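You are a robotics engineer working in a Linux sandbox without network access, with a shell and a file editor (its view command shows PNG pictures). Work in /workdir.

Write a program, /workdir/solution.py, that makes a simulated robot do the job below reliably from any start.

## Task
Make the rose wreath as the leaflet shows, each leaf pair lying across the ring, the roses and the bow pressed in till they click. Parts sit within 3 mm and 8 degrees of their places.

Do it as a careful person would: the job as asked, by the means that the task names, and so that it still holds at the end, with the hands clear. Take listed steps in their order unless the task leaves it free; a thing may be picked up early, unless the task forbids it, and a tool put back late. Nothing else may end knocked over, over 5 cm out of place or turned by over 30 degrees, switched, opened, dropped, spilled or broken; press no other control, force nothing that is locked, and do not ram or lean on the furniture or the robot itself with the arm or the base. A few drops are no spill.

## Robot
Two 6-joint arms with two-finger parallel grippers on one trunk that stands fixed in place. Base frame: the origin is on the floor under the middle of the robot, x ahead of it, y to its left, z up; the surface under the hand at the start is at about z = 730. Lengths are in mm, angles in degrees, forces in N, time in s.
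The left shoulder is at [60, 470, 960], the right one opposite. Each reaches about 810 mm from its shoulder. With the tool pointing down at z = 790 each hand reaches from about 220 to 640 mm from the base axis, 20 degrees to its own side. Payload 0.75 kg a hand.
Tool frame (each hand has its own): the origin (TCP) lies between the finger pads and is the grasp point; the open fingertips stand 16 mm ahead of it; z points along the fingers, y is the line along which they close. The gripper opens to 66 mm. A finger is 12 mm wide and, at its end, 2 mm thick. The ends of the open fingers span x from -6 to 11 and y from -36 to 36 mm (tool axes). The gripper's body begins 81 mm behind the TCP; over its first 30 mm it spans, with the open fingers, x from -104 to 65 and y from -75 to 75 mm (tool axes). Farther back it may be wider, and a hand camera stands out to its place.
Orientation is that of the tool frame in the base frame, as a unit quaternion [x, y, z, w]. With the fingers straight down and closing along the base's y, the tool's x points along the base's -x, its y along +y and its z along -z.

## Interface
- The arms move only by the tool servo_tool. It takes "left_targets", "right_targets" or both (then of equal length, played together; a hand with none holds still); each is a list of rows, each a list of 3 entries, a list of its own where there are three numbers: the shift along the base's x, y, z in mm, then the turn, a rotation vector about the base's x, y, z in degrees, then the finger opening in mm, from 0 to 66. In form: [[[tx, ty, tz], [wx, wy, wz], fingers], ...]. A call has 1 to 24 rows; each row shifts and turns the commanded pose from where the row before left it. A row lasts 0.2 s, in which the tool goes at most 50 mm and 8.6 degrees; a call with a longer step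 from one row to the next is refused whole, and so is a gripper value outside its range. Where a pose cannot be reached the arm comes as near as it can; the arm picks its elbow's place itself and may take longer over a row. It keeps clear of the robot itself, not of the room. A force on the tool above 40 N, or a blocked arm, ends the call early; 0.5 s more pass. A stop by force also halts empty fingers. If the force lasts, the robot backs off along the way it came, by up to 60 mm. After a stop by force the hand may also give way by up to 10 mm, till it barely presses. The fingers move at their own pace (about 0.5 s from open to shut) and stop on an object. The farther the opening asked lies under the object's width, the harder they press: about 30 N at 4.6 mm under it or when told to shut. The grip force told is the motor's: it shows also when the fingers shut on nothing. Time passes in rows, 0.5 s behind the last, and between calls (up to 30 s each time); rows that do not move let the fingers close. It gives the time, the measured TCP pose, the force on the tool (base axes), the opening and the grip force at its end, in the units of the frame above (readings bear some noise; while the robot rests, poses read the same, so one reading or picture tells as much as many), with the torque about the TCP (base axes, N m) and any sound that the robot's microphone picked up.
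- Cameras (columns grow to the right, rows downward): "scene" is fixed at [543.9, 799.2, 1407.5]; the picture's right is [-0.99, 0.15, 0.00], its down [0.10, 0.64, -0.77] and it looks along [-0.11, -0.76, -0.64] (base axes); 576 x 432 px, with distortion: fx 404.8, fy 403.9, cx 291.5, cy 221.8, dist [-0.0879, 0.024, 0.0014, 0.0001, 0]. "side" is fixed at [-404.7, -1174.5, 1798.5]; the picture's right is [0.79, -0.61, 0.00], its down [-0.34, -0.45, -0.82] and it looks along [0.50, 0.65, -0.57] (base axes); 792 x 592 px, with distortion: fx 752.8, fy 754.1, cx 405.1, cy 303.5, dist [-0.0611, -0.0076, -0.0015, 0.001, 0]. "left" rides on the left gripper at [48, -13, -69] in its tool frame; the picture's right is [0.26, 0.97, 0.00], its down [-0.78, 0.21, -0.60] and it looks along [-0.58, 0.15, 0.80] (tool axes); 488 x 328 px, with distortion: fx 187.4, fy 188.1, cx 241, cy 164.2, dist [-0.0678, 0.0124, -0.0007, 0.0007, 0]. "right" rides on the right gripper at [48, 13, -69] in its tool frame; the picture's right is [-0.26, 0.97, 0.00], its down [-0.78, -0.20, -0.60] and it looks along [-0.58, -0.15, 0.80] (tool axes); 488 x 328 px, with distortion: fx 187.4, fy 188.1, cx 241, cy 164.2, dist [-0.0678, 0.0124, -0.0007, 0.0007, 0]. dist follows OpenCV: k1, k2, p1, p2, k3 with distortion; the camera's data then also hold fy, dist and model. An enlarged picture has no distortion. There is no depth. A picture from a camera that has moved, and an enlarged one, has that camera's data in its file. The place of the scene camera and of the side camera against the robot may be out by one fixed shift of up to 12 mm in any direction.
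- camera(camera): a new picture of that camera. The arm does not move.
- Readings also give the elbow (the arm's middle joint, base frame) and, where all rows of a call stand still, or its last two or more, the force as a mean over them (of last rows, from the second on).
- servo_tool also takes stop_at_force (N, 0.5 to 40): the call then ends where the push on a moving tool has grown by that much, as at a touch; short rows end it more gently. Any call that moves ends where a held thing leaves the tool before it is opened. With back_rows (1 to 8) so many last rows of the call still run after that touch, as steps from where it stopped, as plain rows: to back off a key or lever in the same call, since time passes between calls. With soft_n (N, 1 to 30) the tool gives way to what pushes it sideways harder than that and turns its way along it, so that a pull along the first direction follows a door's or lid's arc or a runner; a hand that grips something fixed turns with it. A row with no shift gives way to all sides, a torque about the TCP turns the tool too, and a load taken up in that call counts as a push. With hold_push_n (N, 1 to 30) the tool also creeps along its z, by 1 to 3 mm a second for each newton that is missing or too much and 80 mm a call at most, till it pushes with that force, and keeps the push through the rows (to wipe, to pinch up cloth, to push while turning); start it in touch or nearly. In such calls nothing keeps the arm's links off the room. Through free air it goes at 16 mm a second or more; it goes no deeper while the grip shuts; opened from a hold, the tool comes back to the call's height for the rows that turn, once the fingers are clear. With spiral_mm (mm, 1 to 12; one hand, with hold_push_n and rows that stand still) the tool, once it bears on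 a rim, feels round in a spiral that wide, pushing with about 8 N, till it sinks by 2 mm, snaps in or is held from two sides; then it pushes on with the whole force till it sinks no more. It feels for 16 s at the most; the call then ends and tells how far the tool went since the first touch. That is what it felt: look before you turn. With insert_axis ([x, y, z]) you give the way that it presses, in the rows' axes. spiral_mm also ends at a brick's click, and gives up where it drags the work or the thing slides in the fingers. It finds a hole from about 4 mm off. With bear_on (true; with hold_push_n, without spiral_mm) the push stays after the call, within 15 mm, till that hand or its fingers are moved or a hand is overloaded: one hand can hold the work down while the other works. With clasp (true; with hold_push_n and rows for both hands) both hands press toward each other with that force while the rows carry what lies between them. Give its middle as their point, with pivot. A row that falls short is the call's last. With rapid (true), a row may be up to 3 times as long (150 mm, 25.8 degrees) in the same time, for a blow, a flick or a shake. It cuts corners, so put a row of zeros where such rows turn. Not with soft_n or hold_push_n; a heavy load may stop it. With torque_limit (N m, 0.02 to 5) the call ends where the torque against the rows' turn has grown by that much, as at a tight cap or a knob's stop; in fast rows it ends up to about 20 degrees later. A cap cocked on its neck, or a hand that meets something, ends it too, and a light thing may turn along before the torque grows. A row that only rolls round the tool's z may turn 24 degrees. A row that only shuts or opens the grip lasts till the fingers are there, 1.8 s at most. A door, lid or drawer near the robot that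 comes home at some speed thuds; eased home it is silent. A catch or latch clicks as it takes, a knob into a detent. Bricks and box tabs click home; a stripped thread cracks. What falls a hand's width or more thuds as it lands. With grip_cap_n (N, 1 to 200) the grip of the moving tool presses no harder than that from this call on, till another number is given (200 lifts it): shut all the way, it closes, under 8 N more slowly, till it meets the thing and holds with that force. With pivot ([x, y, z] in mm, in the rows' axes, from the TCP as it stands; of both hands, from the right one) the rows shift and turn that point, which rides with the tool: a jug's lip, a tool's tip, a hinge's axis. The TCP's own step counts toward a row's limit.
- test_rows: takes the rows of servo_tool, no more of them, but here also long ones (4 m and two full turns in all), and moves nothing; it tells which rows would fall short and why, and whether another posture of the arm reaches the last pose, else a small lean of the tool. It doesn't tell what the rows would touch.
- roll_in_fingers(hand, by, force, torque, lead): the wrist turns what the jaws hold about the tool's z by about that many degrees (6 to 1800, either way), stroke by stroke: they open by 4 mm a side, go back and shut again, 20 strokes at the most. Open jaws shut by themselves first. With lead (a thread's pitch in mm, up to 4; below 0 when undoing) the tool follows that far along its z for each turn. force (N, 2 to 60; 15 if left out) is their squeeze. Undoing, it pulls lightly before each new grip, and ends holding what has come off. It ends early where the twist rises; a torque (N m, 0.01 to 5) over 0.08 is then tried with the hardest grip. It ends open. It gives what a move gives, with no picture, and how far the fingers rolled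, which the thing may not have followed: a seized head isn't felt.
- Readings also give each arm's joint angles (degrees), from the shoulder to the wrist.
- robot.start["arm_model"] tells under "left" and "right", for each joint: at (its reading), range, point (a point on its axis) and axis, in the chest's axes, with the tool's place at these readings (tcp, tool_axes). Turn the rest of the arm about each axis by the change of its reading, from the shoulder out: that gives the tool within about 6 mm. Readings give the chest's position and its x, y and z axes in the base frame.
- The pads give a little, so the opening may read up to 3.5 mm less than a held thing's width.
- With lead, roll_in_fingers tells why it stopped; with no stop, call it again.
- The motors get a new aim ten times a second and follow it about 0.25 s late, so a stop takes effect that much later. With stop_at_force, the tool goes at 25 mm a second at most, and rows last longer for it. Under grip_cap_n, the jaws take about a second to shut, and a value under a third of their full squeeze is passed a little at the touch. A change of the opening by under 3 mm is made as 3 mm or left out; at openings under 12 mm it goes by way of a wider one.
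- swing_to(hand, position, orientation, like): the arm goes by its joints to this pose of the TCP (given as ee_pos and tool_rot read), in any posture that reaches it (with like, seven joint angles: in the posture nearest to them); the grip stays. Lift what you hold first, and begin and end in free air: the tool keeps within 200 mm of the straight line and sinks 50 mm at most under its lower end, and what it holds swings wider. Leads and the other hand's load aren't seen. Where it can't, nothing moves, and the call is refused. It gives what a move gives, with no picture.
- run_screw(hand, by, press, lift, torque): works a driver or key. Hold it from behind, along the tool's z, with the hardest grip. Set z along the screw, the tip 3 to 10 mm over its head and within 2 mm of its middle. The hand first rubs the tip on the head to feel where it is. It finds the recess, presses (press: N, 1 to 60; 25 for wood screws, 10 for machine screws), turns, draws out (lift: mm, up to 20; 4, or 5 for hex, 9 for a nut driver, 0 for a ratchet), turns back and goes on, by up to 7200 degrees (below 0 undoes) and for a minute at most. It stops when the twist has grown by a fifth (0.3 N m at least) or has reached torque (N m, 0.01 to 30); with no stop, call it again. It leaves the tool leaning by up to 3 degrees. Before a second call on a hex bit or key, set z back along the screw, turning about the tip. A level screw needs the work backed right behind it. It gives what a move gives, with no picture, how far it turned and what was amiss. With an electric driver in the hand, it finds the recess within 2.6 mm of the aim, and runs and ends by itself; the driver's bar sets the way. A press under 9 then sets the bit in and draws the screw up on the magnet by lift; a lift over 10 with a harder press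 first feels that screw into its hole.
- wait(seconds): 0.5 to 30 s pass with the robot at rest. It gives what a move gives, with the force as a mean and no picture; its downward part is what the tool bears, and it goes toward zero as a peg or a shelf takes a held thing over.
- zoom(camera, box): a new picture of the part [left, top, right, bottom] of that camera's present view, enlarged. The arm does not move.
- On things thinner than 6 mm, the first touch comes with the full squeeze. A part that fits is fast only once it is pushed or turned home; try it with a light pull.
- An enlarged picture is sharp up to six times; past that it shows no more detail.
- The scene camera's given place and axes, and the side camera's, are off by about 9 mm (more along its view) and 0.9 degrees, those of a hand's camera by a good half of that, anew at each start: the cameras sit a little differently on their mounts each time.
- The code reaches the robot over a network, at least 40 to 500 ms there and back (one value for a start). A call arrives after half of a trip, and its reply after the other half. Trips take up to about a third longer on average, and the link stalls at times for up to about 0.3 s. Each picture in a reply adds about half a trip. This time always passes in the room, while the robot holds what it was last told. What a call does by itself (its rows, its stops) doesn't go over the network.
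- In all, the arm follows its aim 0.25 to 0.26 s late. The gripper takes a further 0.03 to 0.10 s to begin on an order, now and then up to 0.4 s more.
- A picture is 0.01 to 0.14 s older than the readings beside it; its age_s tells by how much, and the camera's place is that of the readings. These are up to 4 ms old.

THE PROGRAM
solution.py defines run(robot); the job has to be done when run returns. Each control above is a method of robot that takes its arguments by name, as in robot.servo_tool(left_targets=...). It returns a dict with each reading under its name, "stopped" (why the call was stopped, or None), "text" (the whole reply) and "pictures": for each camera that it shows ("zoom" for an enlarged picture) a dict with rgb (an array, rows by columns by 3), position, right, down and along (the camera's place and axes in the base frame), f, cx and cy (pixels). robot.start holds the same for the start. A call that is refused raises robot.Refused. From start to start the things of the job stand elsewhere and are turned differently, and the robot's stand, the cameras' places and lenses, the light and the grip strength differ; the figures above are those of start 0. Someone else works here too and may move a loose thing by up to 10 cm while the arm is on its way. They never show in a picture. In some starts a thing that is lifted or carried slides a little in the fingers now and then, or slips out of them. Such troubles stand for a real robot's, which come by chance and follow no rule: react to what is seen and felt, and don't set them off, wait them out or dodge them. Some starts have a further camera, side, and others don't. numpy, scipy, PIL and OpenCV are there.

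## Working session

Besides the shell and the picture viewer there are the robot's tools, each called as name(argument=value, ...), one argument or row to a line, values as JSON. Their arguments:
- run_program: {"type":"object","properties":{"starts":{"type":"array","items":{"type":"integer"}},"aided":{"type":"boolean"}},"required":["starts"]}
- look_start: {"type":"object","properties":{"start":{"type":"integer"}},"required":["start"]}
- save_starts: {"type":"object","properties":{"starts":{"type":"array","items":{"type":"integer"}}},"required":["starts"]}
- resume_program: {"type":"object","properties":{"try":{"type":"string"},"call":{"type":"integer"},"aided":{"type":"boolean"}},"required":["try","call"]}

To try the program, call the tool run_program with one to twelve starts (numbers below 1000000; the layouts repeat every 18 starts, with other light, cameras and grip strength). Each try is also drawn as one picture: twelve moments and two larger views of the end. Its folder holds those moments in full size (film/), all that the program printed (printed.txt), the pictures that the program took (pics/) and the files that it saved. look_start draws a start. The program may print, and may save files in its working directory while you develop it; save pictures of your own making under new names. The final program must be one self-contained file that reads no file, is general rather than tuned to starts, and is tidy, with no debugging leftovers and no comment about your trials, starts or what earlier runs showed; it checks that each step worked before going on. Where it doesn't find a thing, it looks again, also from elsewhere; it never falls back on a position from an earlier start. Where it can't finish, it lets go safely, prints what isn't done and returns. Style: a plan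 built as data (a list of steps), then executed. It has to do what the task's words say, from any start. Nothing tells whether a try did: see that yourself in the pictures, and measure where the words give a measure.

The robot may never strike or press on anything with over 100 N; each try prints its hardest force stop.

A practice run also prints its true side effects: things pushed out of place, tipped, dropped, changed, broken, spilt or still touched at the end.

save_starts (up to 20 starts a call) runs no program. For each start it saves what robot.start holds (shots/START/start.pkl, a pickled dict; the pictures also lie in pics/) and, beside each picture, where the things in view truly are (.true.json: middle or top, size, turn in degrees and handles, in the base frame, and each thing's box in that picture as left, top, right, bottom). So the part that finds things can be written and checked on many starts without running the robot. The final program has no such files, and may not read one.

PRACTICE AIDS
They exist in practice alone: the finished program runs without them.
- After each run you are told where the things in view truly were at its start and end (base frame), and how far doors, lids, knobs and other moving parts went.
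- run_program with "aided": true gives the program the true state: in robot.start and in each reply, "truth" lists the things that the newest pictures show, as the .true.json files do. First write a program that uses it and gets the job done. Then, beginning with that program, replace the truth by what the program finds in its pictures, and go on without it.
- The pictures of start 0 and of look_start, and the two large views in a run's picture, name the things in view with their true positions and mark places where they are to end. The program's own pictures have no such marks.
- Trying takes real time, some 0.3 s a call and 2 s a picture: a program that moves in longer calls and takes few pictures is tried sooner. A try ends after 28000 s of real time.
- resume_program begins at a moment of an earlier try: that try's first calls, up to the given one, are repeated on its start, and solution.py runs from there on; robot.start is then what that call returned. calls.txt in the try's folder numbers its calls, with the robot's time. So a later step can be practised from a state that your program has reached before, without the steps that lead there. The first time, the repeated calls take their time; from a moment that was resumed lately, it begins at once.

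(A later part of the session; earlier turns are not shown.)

```bash
cd /workdir; cat src/70_planning.py
```

```text
# ---------------------------------------------------------------- choosing grasps, places and lookouts

PINCH_POINT, FINGERTIP = np.array([2.0, 0.0, 11.0]), np.array([2.5, 0.0, 16.0])
STEM_LENGTH, RELEASE_PLAY = 13.0, 9.0


@dataclass(eq=False)
class Grasp:
    """The tool's pose in a part's frame: as it comes in, and once the fingers have closed."""

    cost: float
    pinch: Pinch
    open: Pose
    closed: Pose


@dataclass(eq=False)
class Place:
    """Where a part is to go: its pose there, and the hole's number if it is one."""

    pose: Pose
    hole: int = None
    cost: float = 0.0
    topples: bool = False


@dataclass(eq=False)
class Route:
    """Which arm takes a part how, and where to."""

    cost: float
    arm: Arm
    grasp: Grasp
    place: Place = None


def cheapest_first(options):
    return sorted((option for option in options if option.cost < np.inf), key=lambda option: option.cost)


def fingers_meet(points, narrowest, widest, margin):
    """Whether the fingers, between two openings, come within the margin of any of these points of the tool's frame."""
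    x, y, z = points.T
    x0, x1, inner, outer = finger_section(z)
    return np.any((z < 16 + margin) & (x0 - margin < x) & (x < x1 + margin)
                  & (narrowest / 2 + inner - margin < np.abs(y)) & (np.abs(y) < widest / 2 + outer + margin))


def pinch_grasps(kind, pinch):
    """The ways to pinch a part so without the fingers meeting the rest of it."""
    frail = kind.mesh.surface[np.linalg.norm(kind.mesh.surface[:, :2], axis=1) > pinch.width / 2 + 1]
    fits = sorted((abs(height - pinch.heights[0]) / 4 + (1.5 - margin) / 2, height, margin)
                  for height in pinch.heights for margin in (1.5, 1.0, 0.4))
    for spin, pitch in grid(pinch.spins, pinch.pitches):
        R = tool_axes(spin, pitch)
        for cost, height, margin in fits:
            closed = Pose(height * UP - R @ PINCH_POINT, R)
            if not fingers_meet(closed.local(frail), pinch.narrowest, pinch.opening, margin):
                cost += pinch.cost + 0.5 * (kind is LEAF) * np.sin(np.radians(spin)) ** 2
                for roll in pinch.rolls:
                    rolled = closed.nudged(np.r_[0, 0, 0, roll * circle(1, spin)[0]], PINCH_POINT)
                    yield Grasp(cost + (roll / 12) ** 2, pinch, rolled, closed)
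                break


@lru_cache(maxsize=None)
def grasps(kind):
    return [grasp for pinch in kind.pinches for grasp in pinch_grasps(kind, pinch)]


def between_fingers(kind, tool, margin=0):
    """The points of a part that the closing fingers would meet, in the tool's frame; tool is in the part's frame."""
    points = tool.local(kind.mesh.surface)
    x, _, z = points.T
    x0, x1, _, _ = finger_section(z)
    return points[(z < 16 + margin) & (x0 - margin < x) & (x < x1 + margin)]


def centred(tool, points):
    """The tool's pose shifted so that these points of its frame lie midway between the fingers."""
    return tool.shifted(tool.R[:, 1] * (points[:, 1].min() + points[:, 1].max()) / 2)


def straddles(kind, degrees):
    """Grasps astride a blade or loop in which the closing fingers turn the part by degrees."""
    options = []
    for wing in kind.wings:
        for half, spin, pitch in grid((0, 180), range(-45, 46, 15), SETTING_PITCHES):
            R = tool_axes(half + spin, pitch)
            tool = Pose(wing - R @ PINCH_POINT, R)
            met = between_fingers(kind, tool)
            lever, width = np.linalg.norm(tool.place(met)[:, :2], axis=1).min(), round(np.ptp(met[:, 1]))
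            before = Pose(R=about_z(degrees)) @ centred(tool, met)
            opening = round(2 * np.abs(between_fingers(kind, before)[:, 1]).max() + 9)
            if lever > 11 and opening < WIDE_OPEN:
                cost = (spin / 30) ** 2 + max(18 - lever, 0) / 4
                options.append(Grasp(cost, Pinch(width, opening, width, 0), before, centred(tool, met)))
    return options


def strain(arm, relief, tool, pinch, opening):
    """How hard it is for the arm to work at this pose: 0 is easy, infinity impossible."""
    lean = np.degrees(np.arccos(np.clip(-tool.axis[2], -1, 1)))
    margin = arm.margin(tool) if lean < 65 else 0
    if margin > 0:
        margin = min(margin, arm.margin(tool.backed(45)) + 2, arm.margin(tool.shifted(60 * UP)) + 2)
    if margin <= 0:
        return np.inf
    gap = relief.gap(tool.place(hand_points(opening, max(pinch.least, 0))))
    if gap < (-2 if tool.p[2] > RING_TOP + 15 else 1):
        return np.inf
    return ((max(16 - margin, 0) / 10) ** 2 + max(3 - margin, 0) + (max(8 - gap, 0) / 6) ** 2 + max(2 - gap, 0) / 2
            + (lean / 35) ** 2)


def picking_strain(arm, relief, pose, grasp):
    return strain(arm, relief, pose @ grasp.open, grasp.pinch, grasp.pinch.opening)


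def best_place(arm, relief, pinch, tool, places, limit=np.inf):
    """The cost and the place to which the arm can best bring a part; tool is the hand's pose in the part's frame."""
    best = limit, None
    for place in cheapest_first(places):
        if place.cost >= best[0]:
            break
        cost = place.cost + strain(arm, relief, (place.pose @ tool).shifted(2 * UP), pinch, pinch.width + RELEASE_PLAY)
        if cost < best[0]:
            best = cost, place
    return best


def in_range(arms, point):
    return [arm for arm in arms if np.linalg.norm(point - arm.shoulder) < 820]


def ways_to_pick(arms, relief, pose, choices):
    """Routes, as yet without a place, for those of the grasps that an arm can make on the part at this pose."""
    return cheapest_first(Route(grasp.cost + picking_strain(arm, relief, pose, grasp), arm, grasp)
                          for arm in in_range(arms, pose.p) for grasp in choices)


def snatch(kind, R, handle, depth):
    """The grasp that closes on all there is of a part across this point, which lies depth mm ahead of the TCP.

    It is the dearer the more the part bulges beside the fingers' middle; None if the part is too wide there.
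    """
    tool = Pose(handle - R @ [2, 0, depth], R)
    gripped, beside = between_fingers(kind, tool, 1), between_fingers(kind, tool, 6)
    core = gripped[np.abs(gripped[:, 0] - 2) < 4]
    if len(core) == 0 or np.ptp(gripped[:, 1]) > 50:
        return None
    width, tool = round(np.ptp(gripped[:, 1])), centred(tool, gripped)
    bulge = np.ptp(beside[:, 1]) - np.ptp(core[:, 1])
    cost = min(bulge, 24) / 3 + ((depth - 11) / 4) ** 2 + np.linalg.norm(handle - kind.middle) / 10
    return Grasp(cost, Pinch(width, width + 12, 0.5 * width - 7, 10), tool, tool)


def ways_to_snatch(arms, relief, kind, pose):
    """Routes, as yet without a place, that take hold of the part anyhow, only to get it out of where it lies."""
    routes = []
    for arm in in_range(arms, pose.p):
        for lean, roll, depth in grid((0, 15, 30, 45), range(0, 360, 15), (11, 14, 17)):
            R = pose.R.T @ tool_axes(arm.azimuth(pose.p), lean) @ about_z(roll)
            routes += [Route(grasp.cost + picking_strain(arm, relief, pose, grasp), arm, grasp)
                       for grasp in (snatch(kind, R, np.array(handle), depth) for handle in kind.handles) if grasp]
    return cheapest_first(routes)


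def best_route(picks, relief, places, limit):
    """The easiest way to take a part to one of the places, if there is one under the cost limit."""
    best, least = None, min((place.cost for place in places), default=np.inf)
    for pick in picks:
        if pick.cost + least >= limit:
            break
        more, place = best_place(pick.arm, relief, pick.grasp.pinch, pick.grasp.closed, places, limit - pick.cost)
        if place is not None:
            best, limit = Route(pick.cost + more, pick.arm, pick.grasp, place), pick.cost + more
    return best


def hole_mouth(ring, hole):
    return ring.place(HOLES[hole])


def seats(ring, kind, hole):
    foot = hole_mouth(ring, hole) - STEM_LENGTH * UP
    return [Place(Pose(foot, ring.R @ about_z(hole * 360 / HOLE_COUNT + spin)), hole) for spin in kind.turns]


def free_spot(arms, relief, ring, room):
    """Among the spots of the board with about so much room round them, the one that both arms reach best."""
    spots = ring.place(grid(np.arange(-150, 136, 15), np.arange(-200, 201, 10), [BOARD_TOP - RING_TOP]))
    free = cv2.distanceTransform((relief.heights <= BOARD_TOP).astype(np.uint8), cv2.DIST_L2, 3) * relief.step
    far = np.max([np.linalg.norm((spots - arm.shoulder)[:, :2], axis=1) for arm in arms], axis=0)
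    cramped = np.maximum(room - free[relief.cells(spots)], 0)
    near_base, near_edge = np.maximum(PLATFORM_FRONT + 130 - spots[:, 0], 0), ring.local(spots)[:, 0] < -140
    return spots[np.argmin(far + 3 * cramped + cramped ** 2 + 1.5 * near_base + 25 * near_edge)]


def resting(kind, spot, R):
    """The pose of a part that is turned so and touches the board with its middle over the spot."""
    return Pose(spot - (R @ kind.middle) * [1, 1, 0] - (kind.mesh.vertices @ R[2]).min() * UP, R)


def stopovers(arms, relief, kind, spot, goals, toll):
    """Ways to rest a part on the spot; each costs the toll and what it then takes to bring the part to a goal."""
    endings = cheapest_first(
        Route(grasp.cost + best_place(arm, relief, grasp.pinch, grasp.closed, goals)[0], arm, grasp)
        for arm in arms for grasp in grasps(kind))

    def onward(pose):
        best = 14.0
        for ending in endings:
            if ending.cost >= best:
                break
            best = min(best, ending.cost + picking_strain(ending.arm, relief, pose, ending.grasp))
        return best

    places = []
    for tilt, bearing, risk in kind.stops:
        poses = [resting(kind, spot, about_z(yaw) @ leaning(tilt, bearing)) for yaw in range(0, 360, 20)]
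        costs = np.array([onward(pose) for pose in poses])
        costs = toll + risk + 0.6 * costs + 0.2 * (np.roll(costs, 1) + np.roll(costs, -1))
        places += [Place(pose @ Pose(R=about_z(spin)), cost=cost) for pose, cost in zip(poses, costs)
                   for spin in range(0, 360 if tilt else 1, kind.symmetry)]
    return places


def toppling_places(kind, spot, tool, limit=np.inf):
    """Ways under the cost limit to let a part topple onto the spot, best from little height and right way up.

    tool is the hand's pose in the part's frame.
    """
    places = []
    for lean, roll in grid((0, 15, -15, 30, -30, 40, -40, 48, -48, 55, -55), (0, 18, -18)):
        R = tool_axes(0, lean) @ turn([roll, 0, 0]) @ tool.R.T
        cost = kind.toppling_cost(R[2]) + abs(roll) / 30
        if cost < limit:
            lying = resting(kind, spot, R).shifted(-spot)
            places += [Place(Pose(spot + drop * UP, about_z(yaw)) @ lying, cost=cost + drop / 8, topples=True)
                       for yaw, drop in grid(range(0, 360, 30), (2, 10, 25))]
    return places


def toppling_route(picks, relief, kind, spot, limit):
    """The easiest way to take a part and let it topple onto the spot, if there is one under the cost limit."""
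    best = None
    for pick in picks:
        if pick.cost >= limit:
            break
        route = best_route([pick], relief, toppling_places(kind, spot, pick.grasp.closed, limit - pick.cost), limit)
        if route:
            best, limit = route, route.cost
    return best


def way_out(ring, relief, overhangs, part, hand):
    """The level shift that takes a held part out from under those that are seated, lest it lift the ring.

    overhangs, part and hand are their points.
    """
    roof = Relief(ring, (200, 200), 2.0, 0)
    for points in overhangs:
        roof.add(points)
    roof.widen(2)

    def cost(shift):
        caught, rubbing = roof.gaps(part + shift) < -2, relief.gaps(np.vstack([part, hand]) + shift) < -3
        return 400 * caught.mean() + 10 * caught.any() + 200 * rubbing.mean() + np.linalg.norm(shift) / 4

    if roof.gap(part) >= -2:
        return np.zeros(3)
    return min((distance * way for distance in range(0, 33, 4) for way in circle(16)), key=cost)


def pressing_pose(arm, relief, point):
    """An upright and easy pose in which the fingertips bear on the point, and the point of the tool that does."""
    options = []
    for lean in range(0, 55, 3):
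        R = tool_axes(arm.azimuth(point), lean)
        edge = FINGERTIP + [min(lean / 2.3, 4.8), 0, 0]
        tool = Pose(point - R @ edge, R)
        margin = min(arm.margin(tool), arm.margin(tool.backed(30)) + 2)
        if margin > 1 and relief.gap(tool.place(hand_points(8.0))) > -3:
            options.append((lean / 30 + (max(13 - margin, 0) / 8) ** 2, lean, tool, edge))
    if not options:
        raise Setback(f"the {arm.side} hand cannot press at {np.round(point)}")
    return min(options)[2:]


def lookout(observer, relief, tool, part, point, things):
    """A pose from which the observer sees the point under a part that the other hand, at this tool pose, holds.

    part and things are points that may be in the way.
    """
    hand = tool.place(hand_points())
    others, blockers = cKDTree(hand), np.vstack([hand, part, *things]) - point
    best = (np.inf, None)
    for swing, elevation, distance in grid(np.arange(-75, 76, 15), (30, 24, 36, 42), (330, 380, 440, 520)):
        azimuth = observer.azimuth(point) + swing
        pose = observer.viewpoint(point, distance, azimuth, 60 - elevation, gaze=30)
        sight = (pose @ observer.mount).p - point
        sight /= np.linalg.norm(sight)
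        cost = distance / 200 + abs(elevation - 30) / 20 + (swing / 80) ** 2 + 0.6 * abs(sight @ tool.R[:, 0])
        if cost >= best[0] or observer.margin(pose) < 5:
            continue
        own = pose.place(hand_points())
        along = blockers @ sight
        clear = np.linalg.norm(blockers - along[:, None] * sight, axis=1)[along > 8].min()
        cost += max(9 - clear, 0) / 2
        if (cost < best[0] and relief.gap(own) > 22 and in_sight(relief, (pose @ observer.mount).p, point)
                and others.query(own[::3])[0].min() > 55):
            best = (cost, pose)
    if best[1] is None:
        raise Setback(f"the {observer.side} hand has no place from which to watch")
    return best[1]
```

```bash
cd /workdir; cat src/80_handling.py
```

```text
# ---------------------------------------------------------------- taking, setting and pressing a part

PECK_LEADS = (0, 0, 0, 1.2, -1.2, 0, 0, 2, -2, 0, 1, -1, 0, 2.8, -2.8, 0, 1.5, -1.5)
PRESS_FORCES, PRESS_LEADS = (5, 10, 14, 17, 20, 23, 27), (0, 2, -1.5, 3.5, 0, 1, -3, 2.5)
LIKELY_SLIPS = np.array([[0, 0, 6, 0, 0, 0], [6, 0, 0, 0, 0, 0], [-6, 0, 0, 0, 0, 0],
                         [0, 0, 0, 0, 22, 0], [0, 0, 0, 0, -22, 0]])


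def settle(arm, tool, tolerance, pace=8.0, tries=5):
    """Moves till the fingertips are within the tolerance of where this tool pose has them."""
    for _ in range(tries):
        if arm.move(tool, pace):
            raise Setback(f"the {arm.side} hand was stopped on its way")
        miss = np.linalg.norm(arm.pose().place(FINGERTIP) - tool.place(FINGERTIP))
        if miss < tolerance:
            return
    if miss > tolerance + 2.5:
        raise Setback(f"the {arm.side} hand stays {miss:.0f} mm off its aim")


class Hold:
    """A part in the fingers: its pose in the tool's frame, and how much more the foam is squashed than they tell.

    offset leads from where the holding arm reckons the part to where the other arm's camera sees it.
    """

    def __init__(self, arm, kind, pinch, held):
        self.arm, self.kind, self.pinch, self.held = arm, kind, pinch, held
        self.squash, self.offset, self.depth_doubt = 0.0, np.zeros(3), 2.5

    @property
    def pose(self):
        return (self.arm.pose() @ self.held).shifted(self.offset)

    @property
    def filled(self):
        return self.arm.opening > self.pinch.least

    def tool_for(self, pose):
        return pose.shifted(-self.offset) @ self.held.inverse()

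    def shape(self, held, squash):
        """The part's points in the tool's frame, flattened as the fingers squeeze it."""
        points, middle = held.place(self.kind.mesh.vertices), held.place(self.kind.middle)
        thickness = min((self.arm.opening + 1.5) / self.pinch.width, 1) - squash
        points[:, 1] = middle[1] + (points[:, 1] - middle[1]) * thickness
        return points

    def fit(self, own, side, guess, slack):
        """The share of the outline found in the views, and the held pose, squash and offset that fit them."""
        tool, middle = self.arm.pose(), self.kind.middle

        def offset(x):
            return self.offset if side is None else self.offset + side.camera.R @ x[7:]

        def place(x, view):
            points = self.shape(guess.nudged(x, middle), self.squash + x[6] / 20)
            return self.arm.mount.local(points) if view is own else view.camera.local(tool.place(points) + offset(x))

        spread = np.r_[slack * np.array([2, 1, 2, 3, 6, 3]), 2, [] if side is None else [2.5, 2.5, self.depth_doubt]]
        x, found = fit_outline([own] if side is None else [own, side], self.kind.mesh, self.kind.colours + (STEM,),
                               place, spread, (24, 16, 10, 6, 4, 3))
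        return found, guess.nudged(x, middle), self.squash + x[6] / 20, offset(x)

    def shows_in(self, own):
        """Whether the fingers leave enough of the part for the hand's own camera to judge by."""
        points = self.arm.mount.local(self.shape(self.held, self.squash))
        return sum(len(at) for _, at, _, _ in outline(own, points, self.kind.mesh, self.kind.colours)) > 25

    def sight(self, side=None, guesses=()):
        """Measures the part afresh in the hand's own camera, and in a view from the side if there is one."""
        own = self.arm.look_at((self.arm.pose() @ self.held).place(self.kind.middle), 100)
        if side is not None:
            side.hide_fingers(self.arm.pose().shifted(self.offset), self.arm.opening)
        elif self.filled and not self.shows_in(own):
            return
        fits = [self.fit(own, side, guess, 1.0) for guess in (self.held, *guesses)]
        if max(fit[0] for fit in fits) < 0.6:
            fits += [self.fit(own, side, self.held.nudged(slip, self.kind.middle), 2.0) for slip in LIKELY_SLIPS]
        found, held, squash, offset = max(fits, key=lambda fit: fit[0])
        if found < 0.35 or not self.filled:
            raise Setback(f"the {self.kind.name} is not in the fingers as it should be")
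        self.held, self.squash, self.offset = held, squash, offset
        if side is not None:
            self.depth_doubt = 0.2

    def bring(self, goal, height, pace=4.0, touching=False):
        """Moves the stem's tip to this height over the goal; the hand only turns if the part is clearly askew."""
        goal, here = goal.shifted(height * UP), self.pose
        if touching or np.linalg.norm(turn_of(goal.R @ here.R.T)) < 2:
            goal = Pose(goal.p, here.R)
        stopped = self.arm.move(self.tool_for(goal), pace, touching=touching)
        if stopped:
            raise Setback(f"the {self.kind.name} could not be brought to its place: {stopped}")

    def twist(self, degrees, sink=0.0):
        """Turns the part round the upright through its stem's tip, and lowers it."""
        here = self.pose
        self.arm.move(self.tool_for(Pose(here.p - sink * UP, about_z(degrees) @ here.R)), 2.5, touching=True)

    def release(self):
        """Opens the fingers by degrees, so that the part can settle between them, and draws the hand back."""
        openings = self.pinch.width + np.array([1.5, 1.5, 1.5, 5, 5, RELEASE_PLAY])
        self.arm.relax()
        self.arm.grip = float(openings[-1])
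        self.arm.run_rows([[[0, 0, 0], [0, 0, 0], float(opening)] for opening in openings])
        self.arm.move(self.arm.pose().backed(32), pace=6)


def approach(route, kind, pose):
    """Brings the open fingers round the part at this pose, with a last look on the way. Gives its pose as seen then."""
    arm, tool = route.arm, route.grasp.open
    arm.grip = route.grasp.pinch.opening
    arm.travel((pose @ tool).backed(55))
    settle(arm, (pose @ tool).backed(24), 3.0)
    pose, found = refine_pose(kind, pose, [arm.look_at(pose.place(kind.middle), 115)], 3, 1.5, 3)
    if found < 0.3:
        raise Setback(f"the {kind.name} is no longer where it was seen")
    settle(arm, (pose @ tool).backed(7), 2.0, pace=5)
    settle(arm, pose @ tool, 1.5, pace=4)
    return pose


def grip(route, kind, pose):
    """Closes the fingers on the part at this pose."""
    arm, pinch = route.arm, route.grasp.pinch
    pose = approach(route, kind, pose)
    arm.set_grip(0, rows=8, grip_cap_n=pinch.force)
    hold = Hold(arm, kind, pinch, arm.pose().inverse() @ pose)
    if not hold.filled:
        hold.release()
        raise Setback(f"the {kind.name} got away from the closing fingers")
    return hold


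def push_round(route, kind, pose, degrees):
    """Turns a part in its hole by closing the fingers on a blade or loop, without a squeeze. Gives its likely pose."""
    arm, goal = route.arm, heading(pose.R[:, 0]) + degrees
    pose = approach(route, kind, pose)
    pose, _ = refine_pose(kind, pose, [arm.look_at(pose.place(kind.middle), 115)], (2, 2, 1), 1, 3)
    pose = Pose(pose.p, about_z(goal - heading(pose.R[:, 0])) @ pose.R)
    met = between_fingers(kind, pose.inverse() @ arm.pose())
    if len(met):
        arm.set_grip(np.clip(np.ptp(met[:, 1]) - 0.5, 13, arm.grip), rows=3)
        arm.set_grip(route.grasp.pinch.opening)
    arm.move(arm.pose().backed(32), pace=6)
    return pose


def twist_round(route, kind, pose, degrees):
    """Turns a part in its hole with the hand that grips it. Gives the pose that it should then have."""
    hold = grip(route, kind, pose)
    try:
        hold.sight()
        hold.twist(wrap(heading(pose.R[:, 0]) + degrees - heading(hold.pose.R[:, 0])))
        return Pose(pose.p, about_z(heading(hold.pose.R[:, 0])))
    finally:
        hold.release()


def feed_stem(hold, observer, goal):
    """Feeds the stem into the hole in light pecks, each aimed by the observer's camera.

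    goal is the part's pose with its tip in the hole's mouth; gives it as the observer has seen it.
    The camera tells distance least well, so a peck that lands on the ring corrects it, and later pecks vary it.
    """
    hold.bring(goal, 11, pace=8)
    trend = np.zeros(3)
    for peck, lead in enumerate(PECK_LEADS):
        side = observer.look_at(goal.p + 12 * UP, 85)
        eyelet = find_eyelet(side, goal.p, 5 if peck else 12)
        if eyelet is not None:
            goal = Pose(side.on_level(eyelet, RING_TOP), goal.R)
        elif peck == 0:
            raise Setback("the hole is not where it was")
        aim = goal.shifted(lead * circle(1, heading(goal.p - side.camera.p))[0])
        hold.sight(side)
        if np.linalg.norm((hold.pose.p - aim.p)[:2]) > 2 or np.linalg.norm(turn_of(aim.R @ hold.pose.R.T)) > 3:
            hold.bring(aim, 6)
        sunk = -np.inf
        for depth in (4.5, 7.5, 10.5, 13):
            hold.bring(aim.shifted(-trend), -depth, pace=2.5, touching=True)
            side = observer.look_at(goal.p + 12 * UP, 85)
            hold.sight(side)
            before, sunk = sunk, RING_TOP - hold.pose.p[2]
            if sunk > 3.8:
                return goal
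            aside = np.linalg.norm((hold.pose.p - aim.p)[:2])
            if sunk < before + 0.4 or sunk < 0.4 and (aside > 1.3 or hold.arm.force[2] > 3.5):
                break
        trend = np.clip(trend + 0.4 * (hold.pose.p - aim.p) * [1, 1, 0], -1.5, 1.5)
        correction = side.on_level(side.project(hold.pose.p), RING_TOP + 0.3) - hold.pose.p
        hold.offset = hold.offset + 0.6 * correction / max(np.linalg.norm(correction) / 2, 1)
        hold.bring(goal, 7)
    raise Setback(f"the stem of the {hold.kind.name} does not find the hole")


def plumb(hold, observer, pose):
    """Holds the part upright just over the pose, by the observer's camera."""
    hold.bring(pose, 10, pace=8)
    for height in (5, 4):
        hold.sight(observer.look_at(pose.p + 16 * UP, 90))
        hold.bring(pose, height)


def press(arm, relief, kind, pose, lead):
    """Presses straight down on a part's top with the fingertips, harder and harder till it clicks. Tells if it did.

    lead moves the fingertips so many mm away from the arm's base.
    """
    tool, edge = pressing_pose(arm, relief, pose.place(kind.crown))
    arm.grip = kind.pinches[0].opening
    if angle_between(arm.pose().axis, tool.axis) > 25 or np.linalg.norm(arm.pose().p - tool.p) > 60:
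        arm.travel(tool.backed(30))
    settle(arm, tool.backed(22), 3.0)
    pose, found = refine_pose(kind, pose, [arm.look_at(pose.place(kind.middle), 115)], (3, 3, 1.5), 1.5, 4)
    if found < 0.4:
        raise Setback(f"the {kind.name} is no longer where it was set")
    top, heard = pose.place(kind.crown) + lead * circle(1, arm.azimuth(pose.p))[0], arm.link.clicks
    tool, against = tool.shifted(top - tool.place(edge)), np.zeros(3)
    arm.grip = 8.0
    settle(arm, tool.shifted(7 * UP), 1.5, pace=4)
    arm.move(tool, pace=3, touching=True)
    for force in PRESS_FORCES if kind.clicks else (3,):
        drift = arm.pose().place(edge) - top
        against = np.clip(against - drift * [0.8, 0.8, 0], -8, 8)
        if drift[2] < -8 or arm.bear(tool.shifted(against + drift * UP), edge, -force * UP) or arm.link.clicks > heard:
            break
    arm.bear(tool, edge, 0 * UP)
    arm.move(tool.shifted(6 * UP), pace=4, touching=True)
    arm.grip = kind.pinches[0].opening
    arm.move(tool.shifted(12 * UP).backed(18), pace=8)
    return arm.link.clicks > heard
```

```bash
cd /workdir; cat src/90_job.py
```

```text
# ---------------------------------------------------------------- the job

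EASY_ROUTE, HARDEST_ROUTE, STOPOVER_COST, TOPPLING_COST = 4.5, 44.0, 3.0, 16.0
TURN_TOLERANCE, HEIGHT_TOLERANCE = 4.0, 2.2
ATTEMPTS = 12


class Workshop:
    """What is known of the table, and the steps of the job."""

    def __init__(self, robot):
        self.link = Link(robot)
        self.arms = [Arm(self.link, "right"), Arm(self.link, "left")]
        self.ring, self.hold = None, None
        self.sightings, self.misses, self.surveys, self.tried = [], [], 0, []
        self.seated, self.clicked, self.presses = {}, set(), Counter()

    def other(self, arm):
        return self.arms[1 - self.arms.index(arm)]

    def nearer(self, point):
        return min(self.arms, key=lambda arm: np.linalg.norm(arm.shoulder - point))

    def arm_for(self, point):
        """The arm that is nearer to the point, with the other one out of its way."""
        arm = self.nearer(point)
        park(self.other(arm))
        return arm

    def seated_parts(self, but=None):
        return [(kind, self.ring @ pose) for hole, (kind, pose) in self.seated.items() if hole != but]

    def things(self, loose=True):
        return ([sighting.footprint for sighting in self.sightings if loose]
                + [pose.place(kind.mesh.vertices) for kind, pose in self.seated_parts()])

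    def relief(self, loose=True):
        return bench_relief(self.ring, self.things(loose))

    def unclicked(self):
        return [hole for hole, (kind, _) in self.seated.items() if kind.clicks and hole not in self.clicked]

    # -------- getting ready

    def clear_hands(self):
        for arm in self.arms[::-1]:
            park(arm)

    def find_ring(self):
        self.ring = locate_ring(self.arms)

    def calibrate_arm(self, index, ring_doubt):
        self.ring = calibrate(self.arms[index], self.ring, ring_doubt)

    # -------- finding a part

    def survey(self):
        views, aside = [], (0, -120, 60, -240)[self.surveys % 4]
        self.surveys += 1
        self.clear_hands()
        for arm in self.arms:
            arm.grip = WIDE_OPEN
            views += survey_views(arm, self.ring, aside)
            park(arm)
        self.sightings = spot_parts(views, self.ring, self.seated_parts())

    def forget(self, kind, pose):
        """Takes a part that has been measured out of the sightings."""
        shape = cKDTree(pose.place(kind.mesh.surface)[:, :2])
        for sighting in self.sightings:
            margin = 13 if sighting.kind is kind else 5
            sighting.footprint = sighting.footprint[shape.query(sighting.footprint[:, :2])[0] > margin]
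        self.sightings = [sighting for sighting in self.sightings if sighting.share > 0.12]

    def missed(self, point):
        return sum(np.linalg.norm((miss - point)[:2]) < 25 for miss in self.misses)

    def measure(self, kind, point, seated, number=0):
        """The pose of a part near the point, other than these seated ones; None if none is made out."""
        views = two_views(self.arm_for(point), self.relief(), point, number)
        pose, found = recognise(kind, point, views, self.ring, seated)
        return pose if found > 0.5 and has_own_colour(kind, pose, views) else None

    def measure_loose(self, kind, point, aim):
        number = self.missed(point)
        self.misses.append(point)
        pose = self.measure(kind, aim, self.seated_parts(), number)
        if pose is None:
            raise Setback(f"there is no {kind.name} where one was expected")
        self.misses.pop()
        self.forget(kind, pose)
        return pose

    def find_part(self, kind):
        """The pose of a loose part of this kind."""
        def doubt(sighting):
            odd = max(abs(np.log(sighting.share)) - (1.7 if kind is LEAF else 0.9), 0)
            return 2 * self.missed(sighting.point) + 2 * odd + np.linalg.norm(sighting.point - self.ring.p) / 300

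        if not any(sighting.kind is kind and doubt(sighting) < 2.5 for sighting in self.sightings):
            self.survey()
        sighting = min((sighting for sighting in self.sightings if sighting.kind is kind), key=doubt, default=None)
        if sighting is None:
            raise Setback(f"no loose {kind.name} is to be seen")
        return self.measure_loose(kind, sighting.point, sighting.aim(self.missed(sighting.point)))

    # -------- moving a part

    def toppling_spot(self, kind):
        return free_spot(self.arms, self.relief(), self.ring, kind.room + 12)

    def warily(self, picks):
        """The picks, each made dearer for every one like it that has been tried in vain."""
        for pick in picks:
            pick.cost += 1.5 * sum(tried.arm is pick.arm and np.sum(tried.grasp.open.R * pick.grasp.open.R) > 2.7
                                   for tried in self.tried)
        return cheapest_first(picks)

    def choose_route(self, kind, pose, holes, stops):
        """Straight to the farthest hole that is easy to reach; else the easiest way, with one more stop or without."""
        relief, shoulder, middle = self.relief(), self.nearer(pose.p).shoulder, pose.place(kind.middle)
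        holes = sorted(holes, key=lambda hole: -np.linalg.norm(hole_mouth(self.ring, hole) - shoulder))
        goals = [seats(self.ring, kind, hole) for hole in holes]
        surroundings = self.relief(loose=self.missed(middle) < 2)
        picks = self.warily(ways_to_pick(self.arms, surroundings, pose, grasps(kind)))
        for places in goals:
            route = best_route(picks, relief, places, EASY_ROUTE)
            if route:
                return route
        spot = free_spot(self.arms, relief, self.ring, kind.room)
        places = sum(goals, []) + stopovers(self.arms, relief, kind, spot, goals[0], STOPOVER_COST + 2 * stops)
        route = best_route(picks, relief, places, HARDEST_ROUTE)
        limit = (route.cost if route else HARDEST_ROUTE) - TOPPLING_COST
        if limit > 0:
            picks = cheapest_first(picks + self.warily(ways_to_snatch(self.arms, surroundings, kind, pose)))
            route = toppling_route(picks, relief, kind, self.toppling_spot(kind), limit) or route
        if route is None:
            self.misses.append(middle)
            raise Setback(f"neither hand can take the {kind.name} as it lies")
        return route

    def pick(self, route, kind, pose):
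        arm = route.arm
        park(self.other(arm))
        self.hold = grip(route, kind, pose)
        part, hand = self.hold.pose.place(kind.mesh.vertices), arm.pose().place(hand_points(kind.pinches[0].width))
        shift = way_out(self.ring, bench_relief(self.ring), self.things(loose=False), part, hand)
        if shift.any():
            arm.move(arm.pose().shifted(shift + UP), pace=3, touching=True)
        arm.move(arm.pose().shifted(22 * UP), pace=5)
        arm.move(arm.pose().shifted(35 * UP), pace=12)
        if not route.place.topples:
            self.hold.sight(guesses=[route.grasp.closed.inverse()])

    def carry(self, pose):
        """Brings the held part over the pose, clear of all that stands there."""
        hold = self.hold
        lowest = pose.place(hold.kind.mesh.vertices)[:, 2].min()
        hold.arm.travel(hold.tool_for(pose.shifted((PARTS_TOP + 8 - lowest) * UP)), pace=25)
        hold.sight()
        if angle_between(hold.pose.axis, pose.axis) > 18:
            raise Setback(f"the {hold.kind.name} has slid in the fingers")

    def post_observer(self, pose):
        """Puts the other hand where its camera sees the stem's tip of the held part at this pose."""
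        observer, vertices = self.other(self.hold.arm), self.hold.kind.mesh.vertices
        part = pose.place(vertices[vertices[:, 2] > STEM_LENGTH])
        observer.grip = WIDE_OPEN
        tool = self.hold.tool_for(pose)
        observer.travel(lookout(observer, self.relief(), tool, part, pose.p + 2 * UP, self.things()))
        return observer

    def let_go(self):
        hold, self.hold = self.hold, None
        hold.release()

    def topple(self, tool):
        """Brings the hand to this pose and lets the held part fall over."""
        arm = self.hold.arm
        arm.travel(tool.shifted(50 * UP), pace=25)
        arm.move(tool, pace=5, touching=True)
        self.let_go()

    def put_down(self, pose):
        self.carry(pose)
        if pose.tilt < 1:
            plumb(self.hold, self.post_observer(pose), pose)
        else:
            self.hold.bring(pose, 8, pace=6)
        self.hold.bring(pose, -1.5, pace=2, touching=True)
        self.let_go()

    def set_part(self, kind, holes, count):
        """Seats loose parts of this kind till so many of the holes are filled."""
        while sum(hole in self.seated for hole in holes) < count:
            free = [hole for hole in holes if hole not in self.seated]
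            pose = self.find_part(kind)
            for stops in range(6):
                hole = next((hole for hole in free if self.stands_in(pose, hole)), None)
                if hole is not None:
                    self.take_over(kind, hole, pose)
                    break
                route = self.choose_route(kind, pose, free, stops)
                self.tried.append(route)
                self.pick(route, kind, pose)
                if route.place.hole is not None:
                    self.seat(route.place.hole)
                    break
                if route.place.topples:
                    self.topple(route.place.pose @ route.grasp.closed)
                else:
                    self.put_down(route.place.pose)
                    self.tried.pop()
                spot = np.r_[route.place.pose.place(kind.middle)[:2], SIGHT_LEVEL - 5]
                pose = self.measure_loose(kind, spot, spot)
            else:
                raise Setback(f"the {kind.name} does not come to lie so that it can be set")
            self.tried.clear()

    def seat(self, hole):
        hold, arm, kind = self.hold, self.hold.arm, self.hold.kind
        _, place = best_place(arm, self.relief(), hold.pinch, hold.held.inverse(), seats(self.ring, kind, hole))
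        if place is None:
            raise Setback(f"the {kind.name} sits too far askew in the fingers")
        heard, mouth = self.link.clicks, place.pose.shifted(STEM_LENGTH * UP)
        self.carry(mouth)
        mouth = feed_stem(hold, self.post_observer(mouth), mouth)
        askew = wrap(heading(mouth.R[:, 0]) - heading(hold.pose.R[:, 0]))
        hold.twist(askew if kind not in ROSES and abs(askew) > 1.5 else 0, max(hold.pose.p[2] - (RING_TOP - 9.5), 0))
        pose = Pose(mouth.p - hold.offset - STEM_LENGTH * UP, about_z(heading(hold.pose.R[:, 0])))
        self.let_go()
        self.presses[hole] = 0
        self.clicked = self.clicked | {hole} if self.link.clicks > heard else self.clicked - {hole}
        self.finish(arm, kind, hole, pose)

    # -------- a part that is in its hole

    def stands_in(self, pose, hole):
        off = pose.p - hole_mouth(self.ring, hole)
        return pose.tilt < 15 and np.linalg.norm(off[:2]) < 11 and off[2] < -4

    def turn_error(self, kind, pose):
        """Degrees by which a part in its hole has to be turned."""
        errors = [wrap(heading(pose.p - self.ring.p) + spin - heading(pose.R[:, 0])) for spin in kind.turns]
        return 0.0 if kind in ROSES else min(errors, key=abs)

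    def turn_true(self, kind, hole, pose):
        """Turns a part in its hole toward how it is to sit: by a blade or loop where there is room, else in a grip.

        Gives the arm and the part's new pose.
        """
        relief, degrees = self.relief(), np.clip(self.turn_error(kind, pose), -20, 20)
        pushes = ways_to_pick(self.arms, relief, pose, straddles(kind, degrees))
        if pushes:
            route, method = pushes[0], push_round
        else:
            picks, turned = ways_to_pick(self.arms, relief, pose, grasps(kind)), Pose(pose.p, about_z(degrees) @ pose.R)
            route, method = best_route(picks, relief, [Place(turned, hole)], HARDEST_ROUTE), twist_round
        if route is None:
            raise Setback(f"neither hand gets at the {kind.name} in hole {hole}")
        park(self.other(route.arm))
        return route.arm, method(route, kind, pose, degrees)

    def take_over(self, kind, hole, pose):
        """Goes to a part that stands in its hole, and finishes it."""
        self.seated.pop(hole, None)
        arm = self.arm_for(pose.p)
        arm.grip = WIDE_OPEN
        arm.travel(pressing_pose(arm, self.relief(), pose.place(kind.crown))[0].backed(30))
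        self.finish(arm, kind, hole, pose)

    def finish(self, arm, kind, hole, pose):
        """With the hand just above it: turns the part true, presses it home, and checks how it sits."""
        allowed = min(self.presses[hole] + 3, len(PRESS_LEADS))
        for _ in range(12):
            pose, found = refine_pose(kind, pose, [arm.look_at(pose.place(kind.middle), 115)], (3, 3, 2), 2, 6)
            if found < 0.4 or not self.stands_in(pose, hole):
                raise Setback(f"the {kind.name} is not in hole {hole}")
            home = hole in self.clicked if kind.clicks else pose.p[2] < RING_TOP - STEM_LENGTH + HEIGHT_TOLERANCE
            if abs(self.turn_error(kind, pose)) > TURN_TOLERANCE:
                arm, pose = self.turn_true(kind, hole, pose)
            elif not home and self.presses[hole] < allowed:
                arm = self.arm_for(pose.p)
                self.presses[hole] += 1
                if press(arm, self.relief(), kind, pose, PRESS_LEADS[self.presses[hole] - 1]):
                    self.clicked.add(hole)
            else:
                seat = seats(self.ring, kind, hole)[0].pose
                self.seated[hole] = kind, self.ring.inverse() @ Pose(seat.p, about_z(heading(pose.R[:, 0])))
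                return
        raise Setback(f"the {kind.name} in hole {hole} does not come to sit true")

    def look_over(self):
        """The pose of each seated part as it is now, None where it is not made out; the ring's pose follows them."""
        poses = {}
        for arm in self.arms:
            park(self.other(arm))
            arm.grip = WIDE_OPEN
            arm.travel(vantage(arm, self.relief(), self.ring.place([0, 45 * arm.sign, 0]), 300, 0, 0))
            for hole, (kind, pose) in zip(self.seated, self.seated_parts()):
                if self.ring.local(pose.p)[1] * arm.sign > -arm.sign:
                    view = arm.look_at(pose.place(kind.middle), 115)
                    fits = [refine_pose(kind, pose @ Pose(R=about_z(spin)), [view], (3, 3, 1), 2, 8)
                            for spin in (0, 18, -18)]
                    pose, found = max(fits, key=lambda fit: fit[1])
                    poses[hole] = pose if found > 0.35 and self.stands_in(pose, hole) else None
        seen = {hole: pose.p for hole, pose in poses.items() if pose is not None}
        if len(seen) >= 4:
            self.ring, _ = fit_ring(self.ring, HOLES[list(seen)], list(seen.values()))
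        return poses

    def check_wreath(self, groups):
        """Looks at all that is set so far, and mends what is turned, lost or not yet clicked in."""
        for _ in range(4):
            sound = True
            for hole, pose in self.look_over().items():
                kind, expected = self.seated[hole]
                if pose is None:
                    pose = self.measure(kind, (self.ring @ expected).place(kind.middle), self.seated_parts(but=hole))
                if pose is None or not self.stands_in(pose, hole):
                    del self.seated[hole]
                    sound = False
                elif (abs(self.turn_error(kind, pose)) > TURN_TOLERANCE + 1
                      or hole in self.unclicked() and self.presses[hole] < len(PRESS_LEADS)):
                    self.take_over(kind, hole, pose)
                    sound = False
            for kind, holes in groups:
                sound &= all(hole in self.seated for hole in holes)
                self.set_part(kind, holes, len(holes))
            if sound:
                return
        raise Setback("the wreath does not stay as it is set")

    # -------- after a setback

    def free_hands(self):
        """Lays down what a hand still holds, and takes both hands clear."""
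        hold = self.hold
        if hold is not None:
            park(self.other(hold.arm))
            relief, tool = self.relief(), hold.held.inverse()
            places = toppling_places(hold.kind, self.toppling_spot(hold.kind), tool)
            _, place = best_place(hold.arm, relief, hold.pinch, tool, places)
            if place is not None and hold.arm.opening > min(hold.pinch.least, 1.5):
                self.topple(place.pose @ tool)
            else:
                self.let_go()
        self.clear_hands()

    def recover(self):
        self.free_hands()
        if self.surveys:
            self.ring = track_ring(self.nearer(self.ring.p), self.ring)
            self.survey()


# The leaflet's steps after the first, with the holes counted from the ring's hanging loop.
LEAFLET = ((LEAF, (0, 2, 4, 6, 8, 10, 12)), (PINK_ROSE, (1, 5, 9, 13)), (RED_ROSE, (3, 11)), (BOW, (7,)))


def build_plan():
    """The job as a list of steps: a name, a method of the workshop and its arguments."""
    plan = [("clear the view", Workshop.clear_hands, ()),
            ("find the ring", Workshop.find_ring, ()),
            ("calibrate the right arm", Workshop.calibrate_arm, (0, 4.0)),
            ("calibrate the left arm", Workshop.calibrate_arm, (1, 0.0))]
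    for stage, (kind, holes) in enumerate(LEAFLET, 1):
        plan += [(f"set {kind.name} {count} of {len(holes)}", Workshop.set_part, (kind, holes, count))
                 for count in range(1, len(holes) + 1)]
        if kind in (LEAF, BOW):
            plan.append((f"check the wreath after the {kind.name}", Workshop.check_wreath, (LEAFLET[:stage],)))
    return plan + [("take the hands clear", Workshop.clear_hands, ())]


def attempt(robot, action, *arguments):
    """Runs the action; tells whether it went through."""
    try:
        action(*arguments)
    except (Setback, robot.Refused, ValueError, IndexError, cv2.error) as trouble:
        print(f"  setback: {trouble}")
        return False
    return True


def run(robot):
    shop, plan = Workshop(robot), build_plan()
    for number, (name, action, arguments) in enumerate(plan):
        print(name)
        for _ in range(ATTEMPTS):
            if attempt(robot, action, shop, *arguments):
                break
            attempt(robot, shop.recover)
        else:
            attempt(robot, shop.free_hands)
            print("not done: " + "; ".join(step[0] for step in plan[number:]))
            return
    if shop.unclicked():
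        print(f"not done: no click was heard from the parts in holes {shop.unclicked()}")
    else:
        print("the wreath is made")
```

```bash
cd /workdir; cat dev/mc.py; echo -------; cat dev/mc2.py; echo ------; cat dev/lib.py; cat b.sh; echo -----; cat dev/torture.py; ls runs | tail -22
```

```text
exec(open('/workdir/dev/lib.py').read())
import time
st=pickle.load(open('/workdir/shots/0/start.pkl','rb'))
class R: start=st
def shop_at(x,y):
    s=Workshop(R); s.ring=Pose([x,y,752]); return s
def gstr(g):
    return 'spin %.0f pitch %.0f h %.1f'%(heading(g.R[:,1])-90,np.degrees(np.arctan2(-g.R[2,0],-g.R[2,2])),g.place(PINCH_POINT)[2])
def seat_all(s,holes):
    for kind,hs in LEAFLET:
        for h in hs:
            if h in holes: s.seated[h]=kind,s.ring.inverse()@seats(s.ring,kind,h)[0].pose
-------
exec(open('/workdir/dev/mc.py').read())
RESTS={LEAF:[(65,90),(65,90),(65,90),(47,90),(123,90),(95,90),(160,0)],PINK_ROSE:[(55,0),(55,36),(55,18),(165,0)],BOW:[(23,90),(23,90),(41,-7),(41,-173),(67,-90),(180,0)]}
PRE={LEAF:(0,2,4,12),PINK_ROSE:(0,2,4,6,8,10,12,1,9),BOW:(0,1,2,3,4,5,6,8,9,10,11,12,13)}
def raw_relief(s):
    w=Relief.widen; Relief.widen=lambda self,m:self
    r=s.relief(); Relief.widen=w; return r
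def random_case(rng,kind):
    xy=[(469,0),(419,-50),(519,-50),(519,100),(419,100),(519,50),(469,-100)][rng.integers(7)]
    s=shop_at(*xy); seat_all(s,PRE[kind]); raw=raw_relief(s)
    while True:
        y=rng.uniform(-450,130) if kind is LEAF else rng.uniform(-130,450)
        at=s.ring.place([rng.uniform(-170,140),y,-16]); rest=RESTS[kind][rng.integers(len(RESTS[kind]))]
        R=about_z(rng.uniform(0,360))@leaning(*rest); d=circle(1,rng.uniform(0,360))[0]
        for k in range(40):
            p=at+k*1.0*d; l=s.ring.local(p); p[2]=736 if abs(l[1])<402 and -167<l[0]<157 else 730
            pose=resting(kind,p,R)
            if raw.gap(pose.place(kind.mesh.surface))>-0.6: return s,pose,rest,k>0
------
import glob,sys,pickle
sys.path.insert(0,'/workdir/dev')
from mont import mont
for f in sorted(glob.glob('/workdir/src/*.py')): exec(compile(open(f).read(),f,'exec'))
np.set_printoptions(suppress=True,linewidth=200,precision=2)
class FakeArm:
    pass
def mkview(d):
    v=View.__new__(View); v.arm=FakeArm(); v.arm.colour_gain=d['gain']; v.arm.side=d['side']; v.rgb=d['rgb']; v.f=d['f']; v.centre=d['centre']; v.camera=Pose(*d['cam']); v.scores={}; v.finger_mask=d['hidden']; v.opening=d.get('opening',66)
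    return v
def overlay(v,pts,mesh,labels,crop=None):
    im=np.ascontiguousarray(v.rgb[...,::-1]).copy()
    for lab,at,n,f in outline(v,pts,mesh,labels):
        gap,drop=find_edges(v,lab,at,n,3)
        for a,g,d in zip(at,gap,drop): cv2.circle(im,tuple(np.round(a*16).astype(int)),14,(255,255,0) if d>.3 and abs(g)<1.5 else (0,0,255),-1,cv2.LINE_AA,4)
    return im
class FakeRobot:
    def __init__(s,start): s.start=start
def views006():
    st,log=pickle.load(open('/workdir/runs/006_start0/log.pkl','rb')); o=pickle.load(open('/workdir/runs/010_start0/out.pkl','rb'))
    arms={}
    for h in ('left','right'):
        a=arms[h]=Arm(FakeRobot(st),h); a.errors,p,R,a.colour_gain=o['cal'][h]; a.mount=Pose(p,R)
    out=[]
    for i,(name,k,r,last,dt) in enumerate(log):
        if name!='zoom': continue
        a=arms[k['camera']]; pic=r['pictures']['zoom']; a.read(last)
        R=Rotation.from_matrix(np.array([pic[k] for k in ("right","down","along")]).T).as_matrix()
        a.joints=a.backward(Pose(pic['position'],R)@MOUNTS[a.side].inverse()); v=View(a,pic); v.i=i; out.append(v)
    return out,np.array(o['ring'][0])-[469,0,752]
#!/bin/bash
cd /workdir; cat src/*.py "$@" > solution.py; python3 -m py_compile solution.py
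-----
G.drops={LEAF:[0,0,0,1,0,1,0,1,0,1],PINK_ROSE:[1,1,0,1,1,0,1,0,1],RED_ROSE:[1,0,1,1],BOW:[1,1,1]}
_seat=Workshop.seat
def seat(s,hole):
    hold=s.hold; todo=G.drops[hold.kind]
    if not todo or not todo.pop(0): return _seat(s,hole)
    if not hasattr(G,'rng'): G.rng=np.random.default_rng(int(abs(s.link.start['left_ee_pos'][0])*10))
    rng=G.rng; sign=-1 if hold.kind is LEAF else 1
    for _ in range(100):
        at=circle(1,rng.uniform(0,360))[0]*125*np.sqrt(rng.random()) if rng.random()<0.5 else np.array([rng.uniform(-130,110),sign*rng.uniform(120,400),0])
        p=s.ring.place(at); p[2]=787
        _,place=best_place(hold.arm,s.relief(),hold.pinch,hold.held.inverse(),[Place(Pose(p,about_z(a))) for a in range(0,360,20)])
        if place: break
    hold.arm.travel(hold.tool_for(place.pose),pace=25)
    s.hold=None; hold.arm.set_grip(hold.pinch.opening,rows=4)
    print('  setback: DROPPED on purpose at %s'%at[:2].round()); s.recover()
Workshop.seat=seat
039_start49
039_start51
039_start52
039_start53
039_start58
040_start41
040_start43
040_start44
040_start46
040_start48
040_start49
040_start51
040_start52
041_start1008
041_start1009
041_start1010
041_start1011
041_start1012
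041_start1013
041_start1014
041_start1015
041_start1016
```

```bash
cd /workdir; for d in runs/041_*; do echo "== $d"; grep -v "^set \|^check\|^clear\|^find\|^calib\|^take" $d/printed.txt | head -20; done; ls runs/041_start1014 | head; cat dev/spy.py | head -80
```

```text
== runs/041_start1008
the wreath is made
== runs/041_start1009
the wreath is made
== runs/041_start1010
  setback: the bow sits too far askew in the fingers
the wreath is made
== runs/041_start1011
  setback: the pink rose is no longer where it was set
the wreath is made
== runs/041_start1012
  setback: the red rose is not in hole 11
  setback: the left hand stays 5 mm off its aim
  setback: the left hand stays 4 mm off its aim
the wreath is made
== runs/041_start1013
  setback: the leaf pair is no longer where it was seen
  setback: the pink rose could not be brought to its place: stopped in row 7 (left hand): the held thing left the tool; the commanded pose is now the measured one
the wreath is made
== runs/041_start1014
  setback: the leaf pair got away from the closing fingers
  setback: the leaf pair got away from the closing fingers
  setback: the left arm did not get there: stopped in row 6 (left hand): the held thing left the tool; the commanded pose is now the measured one
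  setback: the left hand stays 4 mm off its aim
  setback: the left arm did not get there: stopped in row 21 (left hand): the held thing left the tool; the commanded pose is now the measured one
  setback: neither hand can take the red rose as it lies
  setback: neither hand can take the red rose as it lies
  setback: there is no red rose where one was expected
  setback: neither hand can take the red rose as it lies
  setback: neither hand can take the red rose as it lies
  setback: neither hand can take the red rose as it lies
  setback: neither hand can take the red rose as it lies
  setback: neither hand can take the red rose as it lies
  setback: neither hand can take the red rose as it lies
  setback: neither hand can take the red rose as it lies
  setback: neither hand can take the red rose as it lies
not done: set red rose 2 of 2; set bow 1 of 1; check the wreath after the bow; take the hands clear
== runs/041_start1015
  setback: the pink rose got away from the closing fingers
  setback: the bow sits too far askew in the fingers
the wreath is made
== runs/041_start1016
  setback: the red rose is no longer where it was seen
the wreath is made
calls.txt
film
film.png
pics
printed.txt
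solution.py
import pickle, os, time, contextlib, traceback
np.set_printoptions(suppress=True,linewidth=220,precision=1)
TK={'leaf pair':LEAF,'pink rose':PINK_ROSE,'red rose':RED_ROSE,'ribbon bow':BOW}
class G: off=np.zeros(3); robot=None; moves=[]; keep=[]; recs=[]
class Spy:
    def __init__(s,robot): s.r=robot; s.start=robot.start; s.n=0; s.truth=robot.start.get('truth') or []; s.last=None; s.Refused=robot.Refused; G.robot=s; s.t=0
    def __getattr__(s,k):
        def f(**kw):
            r=getattr(s.r,k)(**kw); s.n+=1; s.t=r.get('time_s',s.t)
            if r.get('truth'): s.truth=r['truth']
            if k=='servo_tool':
                s.last=r
                extra=[l for l in r['text'].split('\n') if not l.startswith(('left','right','chest','time_s','truth','stopped in'))]
                if extra or r['stopped']: print('   #',s.n,'stopped:',(r['stopped'] or '')[:110],'|',' / '.join(extra)[:300])
            return r
        return f
def set_off(ring):
    t=[t for t in (G.robot.start.get('truth') or []) if t['name']=='wreath project board']
    if t: G.off=ring.p-[t[0]['centre'][0]+5,t[0]['centre'][1],752]
def tstr(p):
    ts=[t for t in G.robot.truth if t['name'] in TK]
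    if not ts: return ''
    t=min(ts,key=lambda t:np.linalg.norm(np.array(t['centre'])+G.off-p))
    return 'TRUE %s %s yaw %s tilt %s'%(t['name'][:4],np.array(t['centre'])+G.off,t['yaw'],t['tilt'])
def pstr(kind,pose):
    V=kind.mesh.vertices; c=pose.place((V.min(0)+V.max(0))/2)
    return 'tip %s c %s yaw %.1f tilt %.1f '%(pose.p,c,heading(pose.R[:,0]),pose.tilt)+tstr(c)
def overlay(v,pts,mesh,labels):
    im=np.ascontiguousarray(v.rgb[...,::-1]).copy()
    for lab,at,n,f in outline(v,pts,mesh,labels):
        gap,drop=find_edges(v,lab,at,n,3)
        for a,g,d in zip(at,gap,drop): cv2.circle(im,tuple(np.round(a*16).astype(int)),14,(255,255,0) if d>.3 and abs(g)<1.5 else (0,0,255),-1,cv2.LINE_AA,4)
    return im
def dump(v): return dict(gain=v.arm.colour_gain,side=v.arm.side,rgb=v.rgb,f=v.f,centre=v.centre,cam=(v.camera.p,v.camera.R),hidden=v.hidden,opening=v.opening)
_move=Arm.move
def move(self,pose,pace=40.0,floor=None,touching=False):
    before=(self.command.copy(),self.joints.copy()); n=G.robot.n
    r=_move(self,pose,pace,floor,touching)
    G.moves.append(dict(side=self.side,before=before,goal=self.solve(pose),command=self.command.copy(),joints=self.joints.copy(),way=self.way.copy(),touching=touching,stopped=r,n=G.robot.n,pace=pace,force=self.force))
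    return r
Arm.move=move
def spied(body):
    def run(robot):
        t0=time.time()
        with open('log.txt','w',buffering=1) as f, contextlib.redirect_stdout(f):
            try: body(Spy(robot))
            except BaseException: traceback.print_exc(file=f)
            print('END calls',G.robot.n,'robot time',G.robot.t,'real %.0f cpu %.0f'%(time.time()-t0,time.process_time()))
        pickle.dump(G.moves,open('moves.pkl','wb'))
        pickle.dump(G.recs,open('recs.pkl','wb'))
        if G.keep: pickle.dump(G.keep,open('keep.pkl','wb'))
    return run
```

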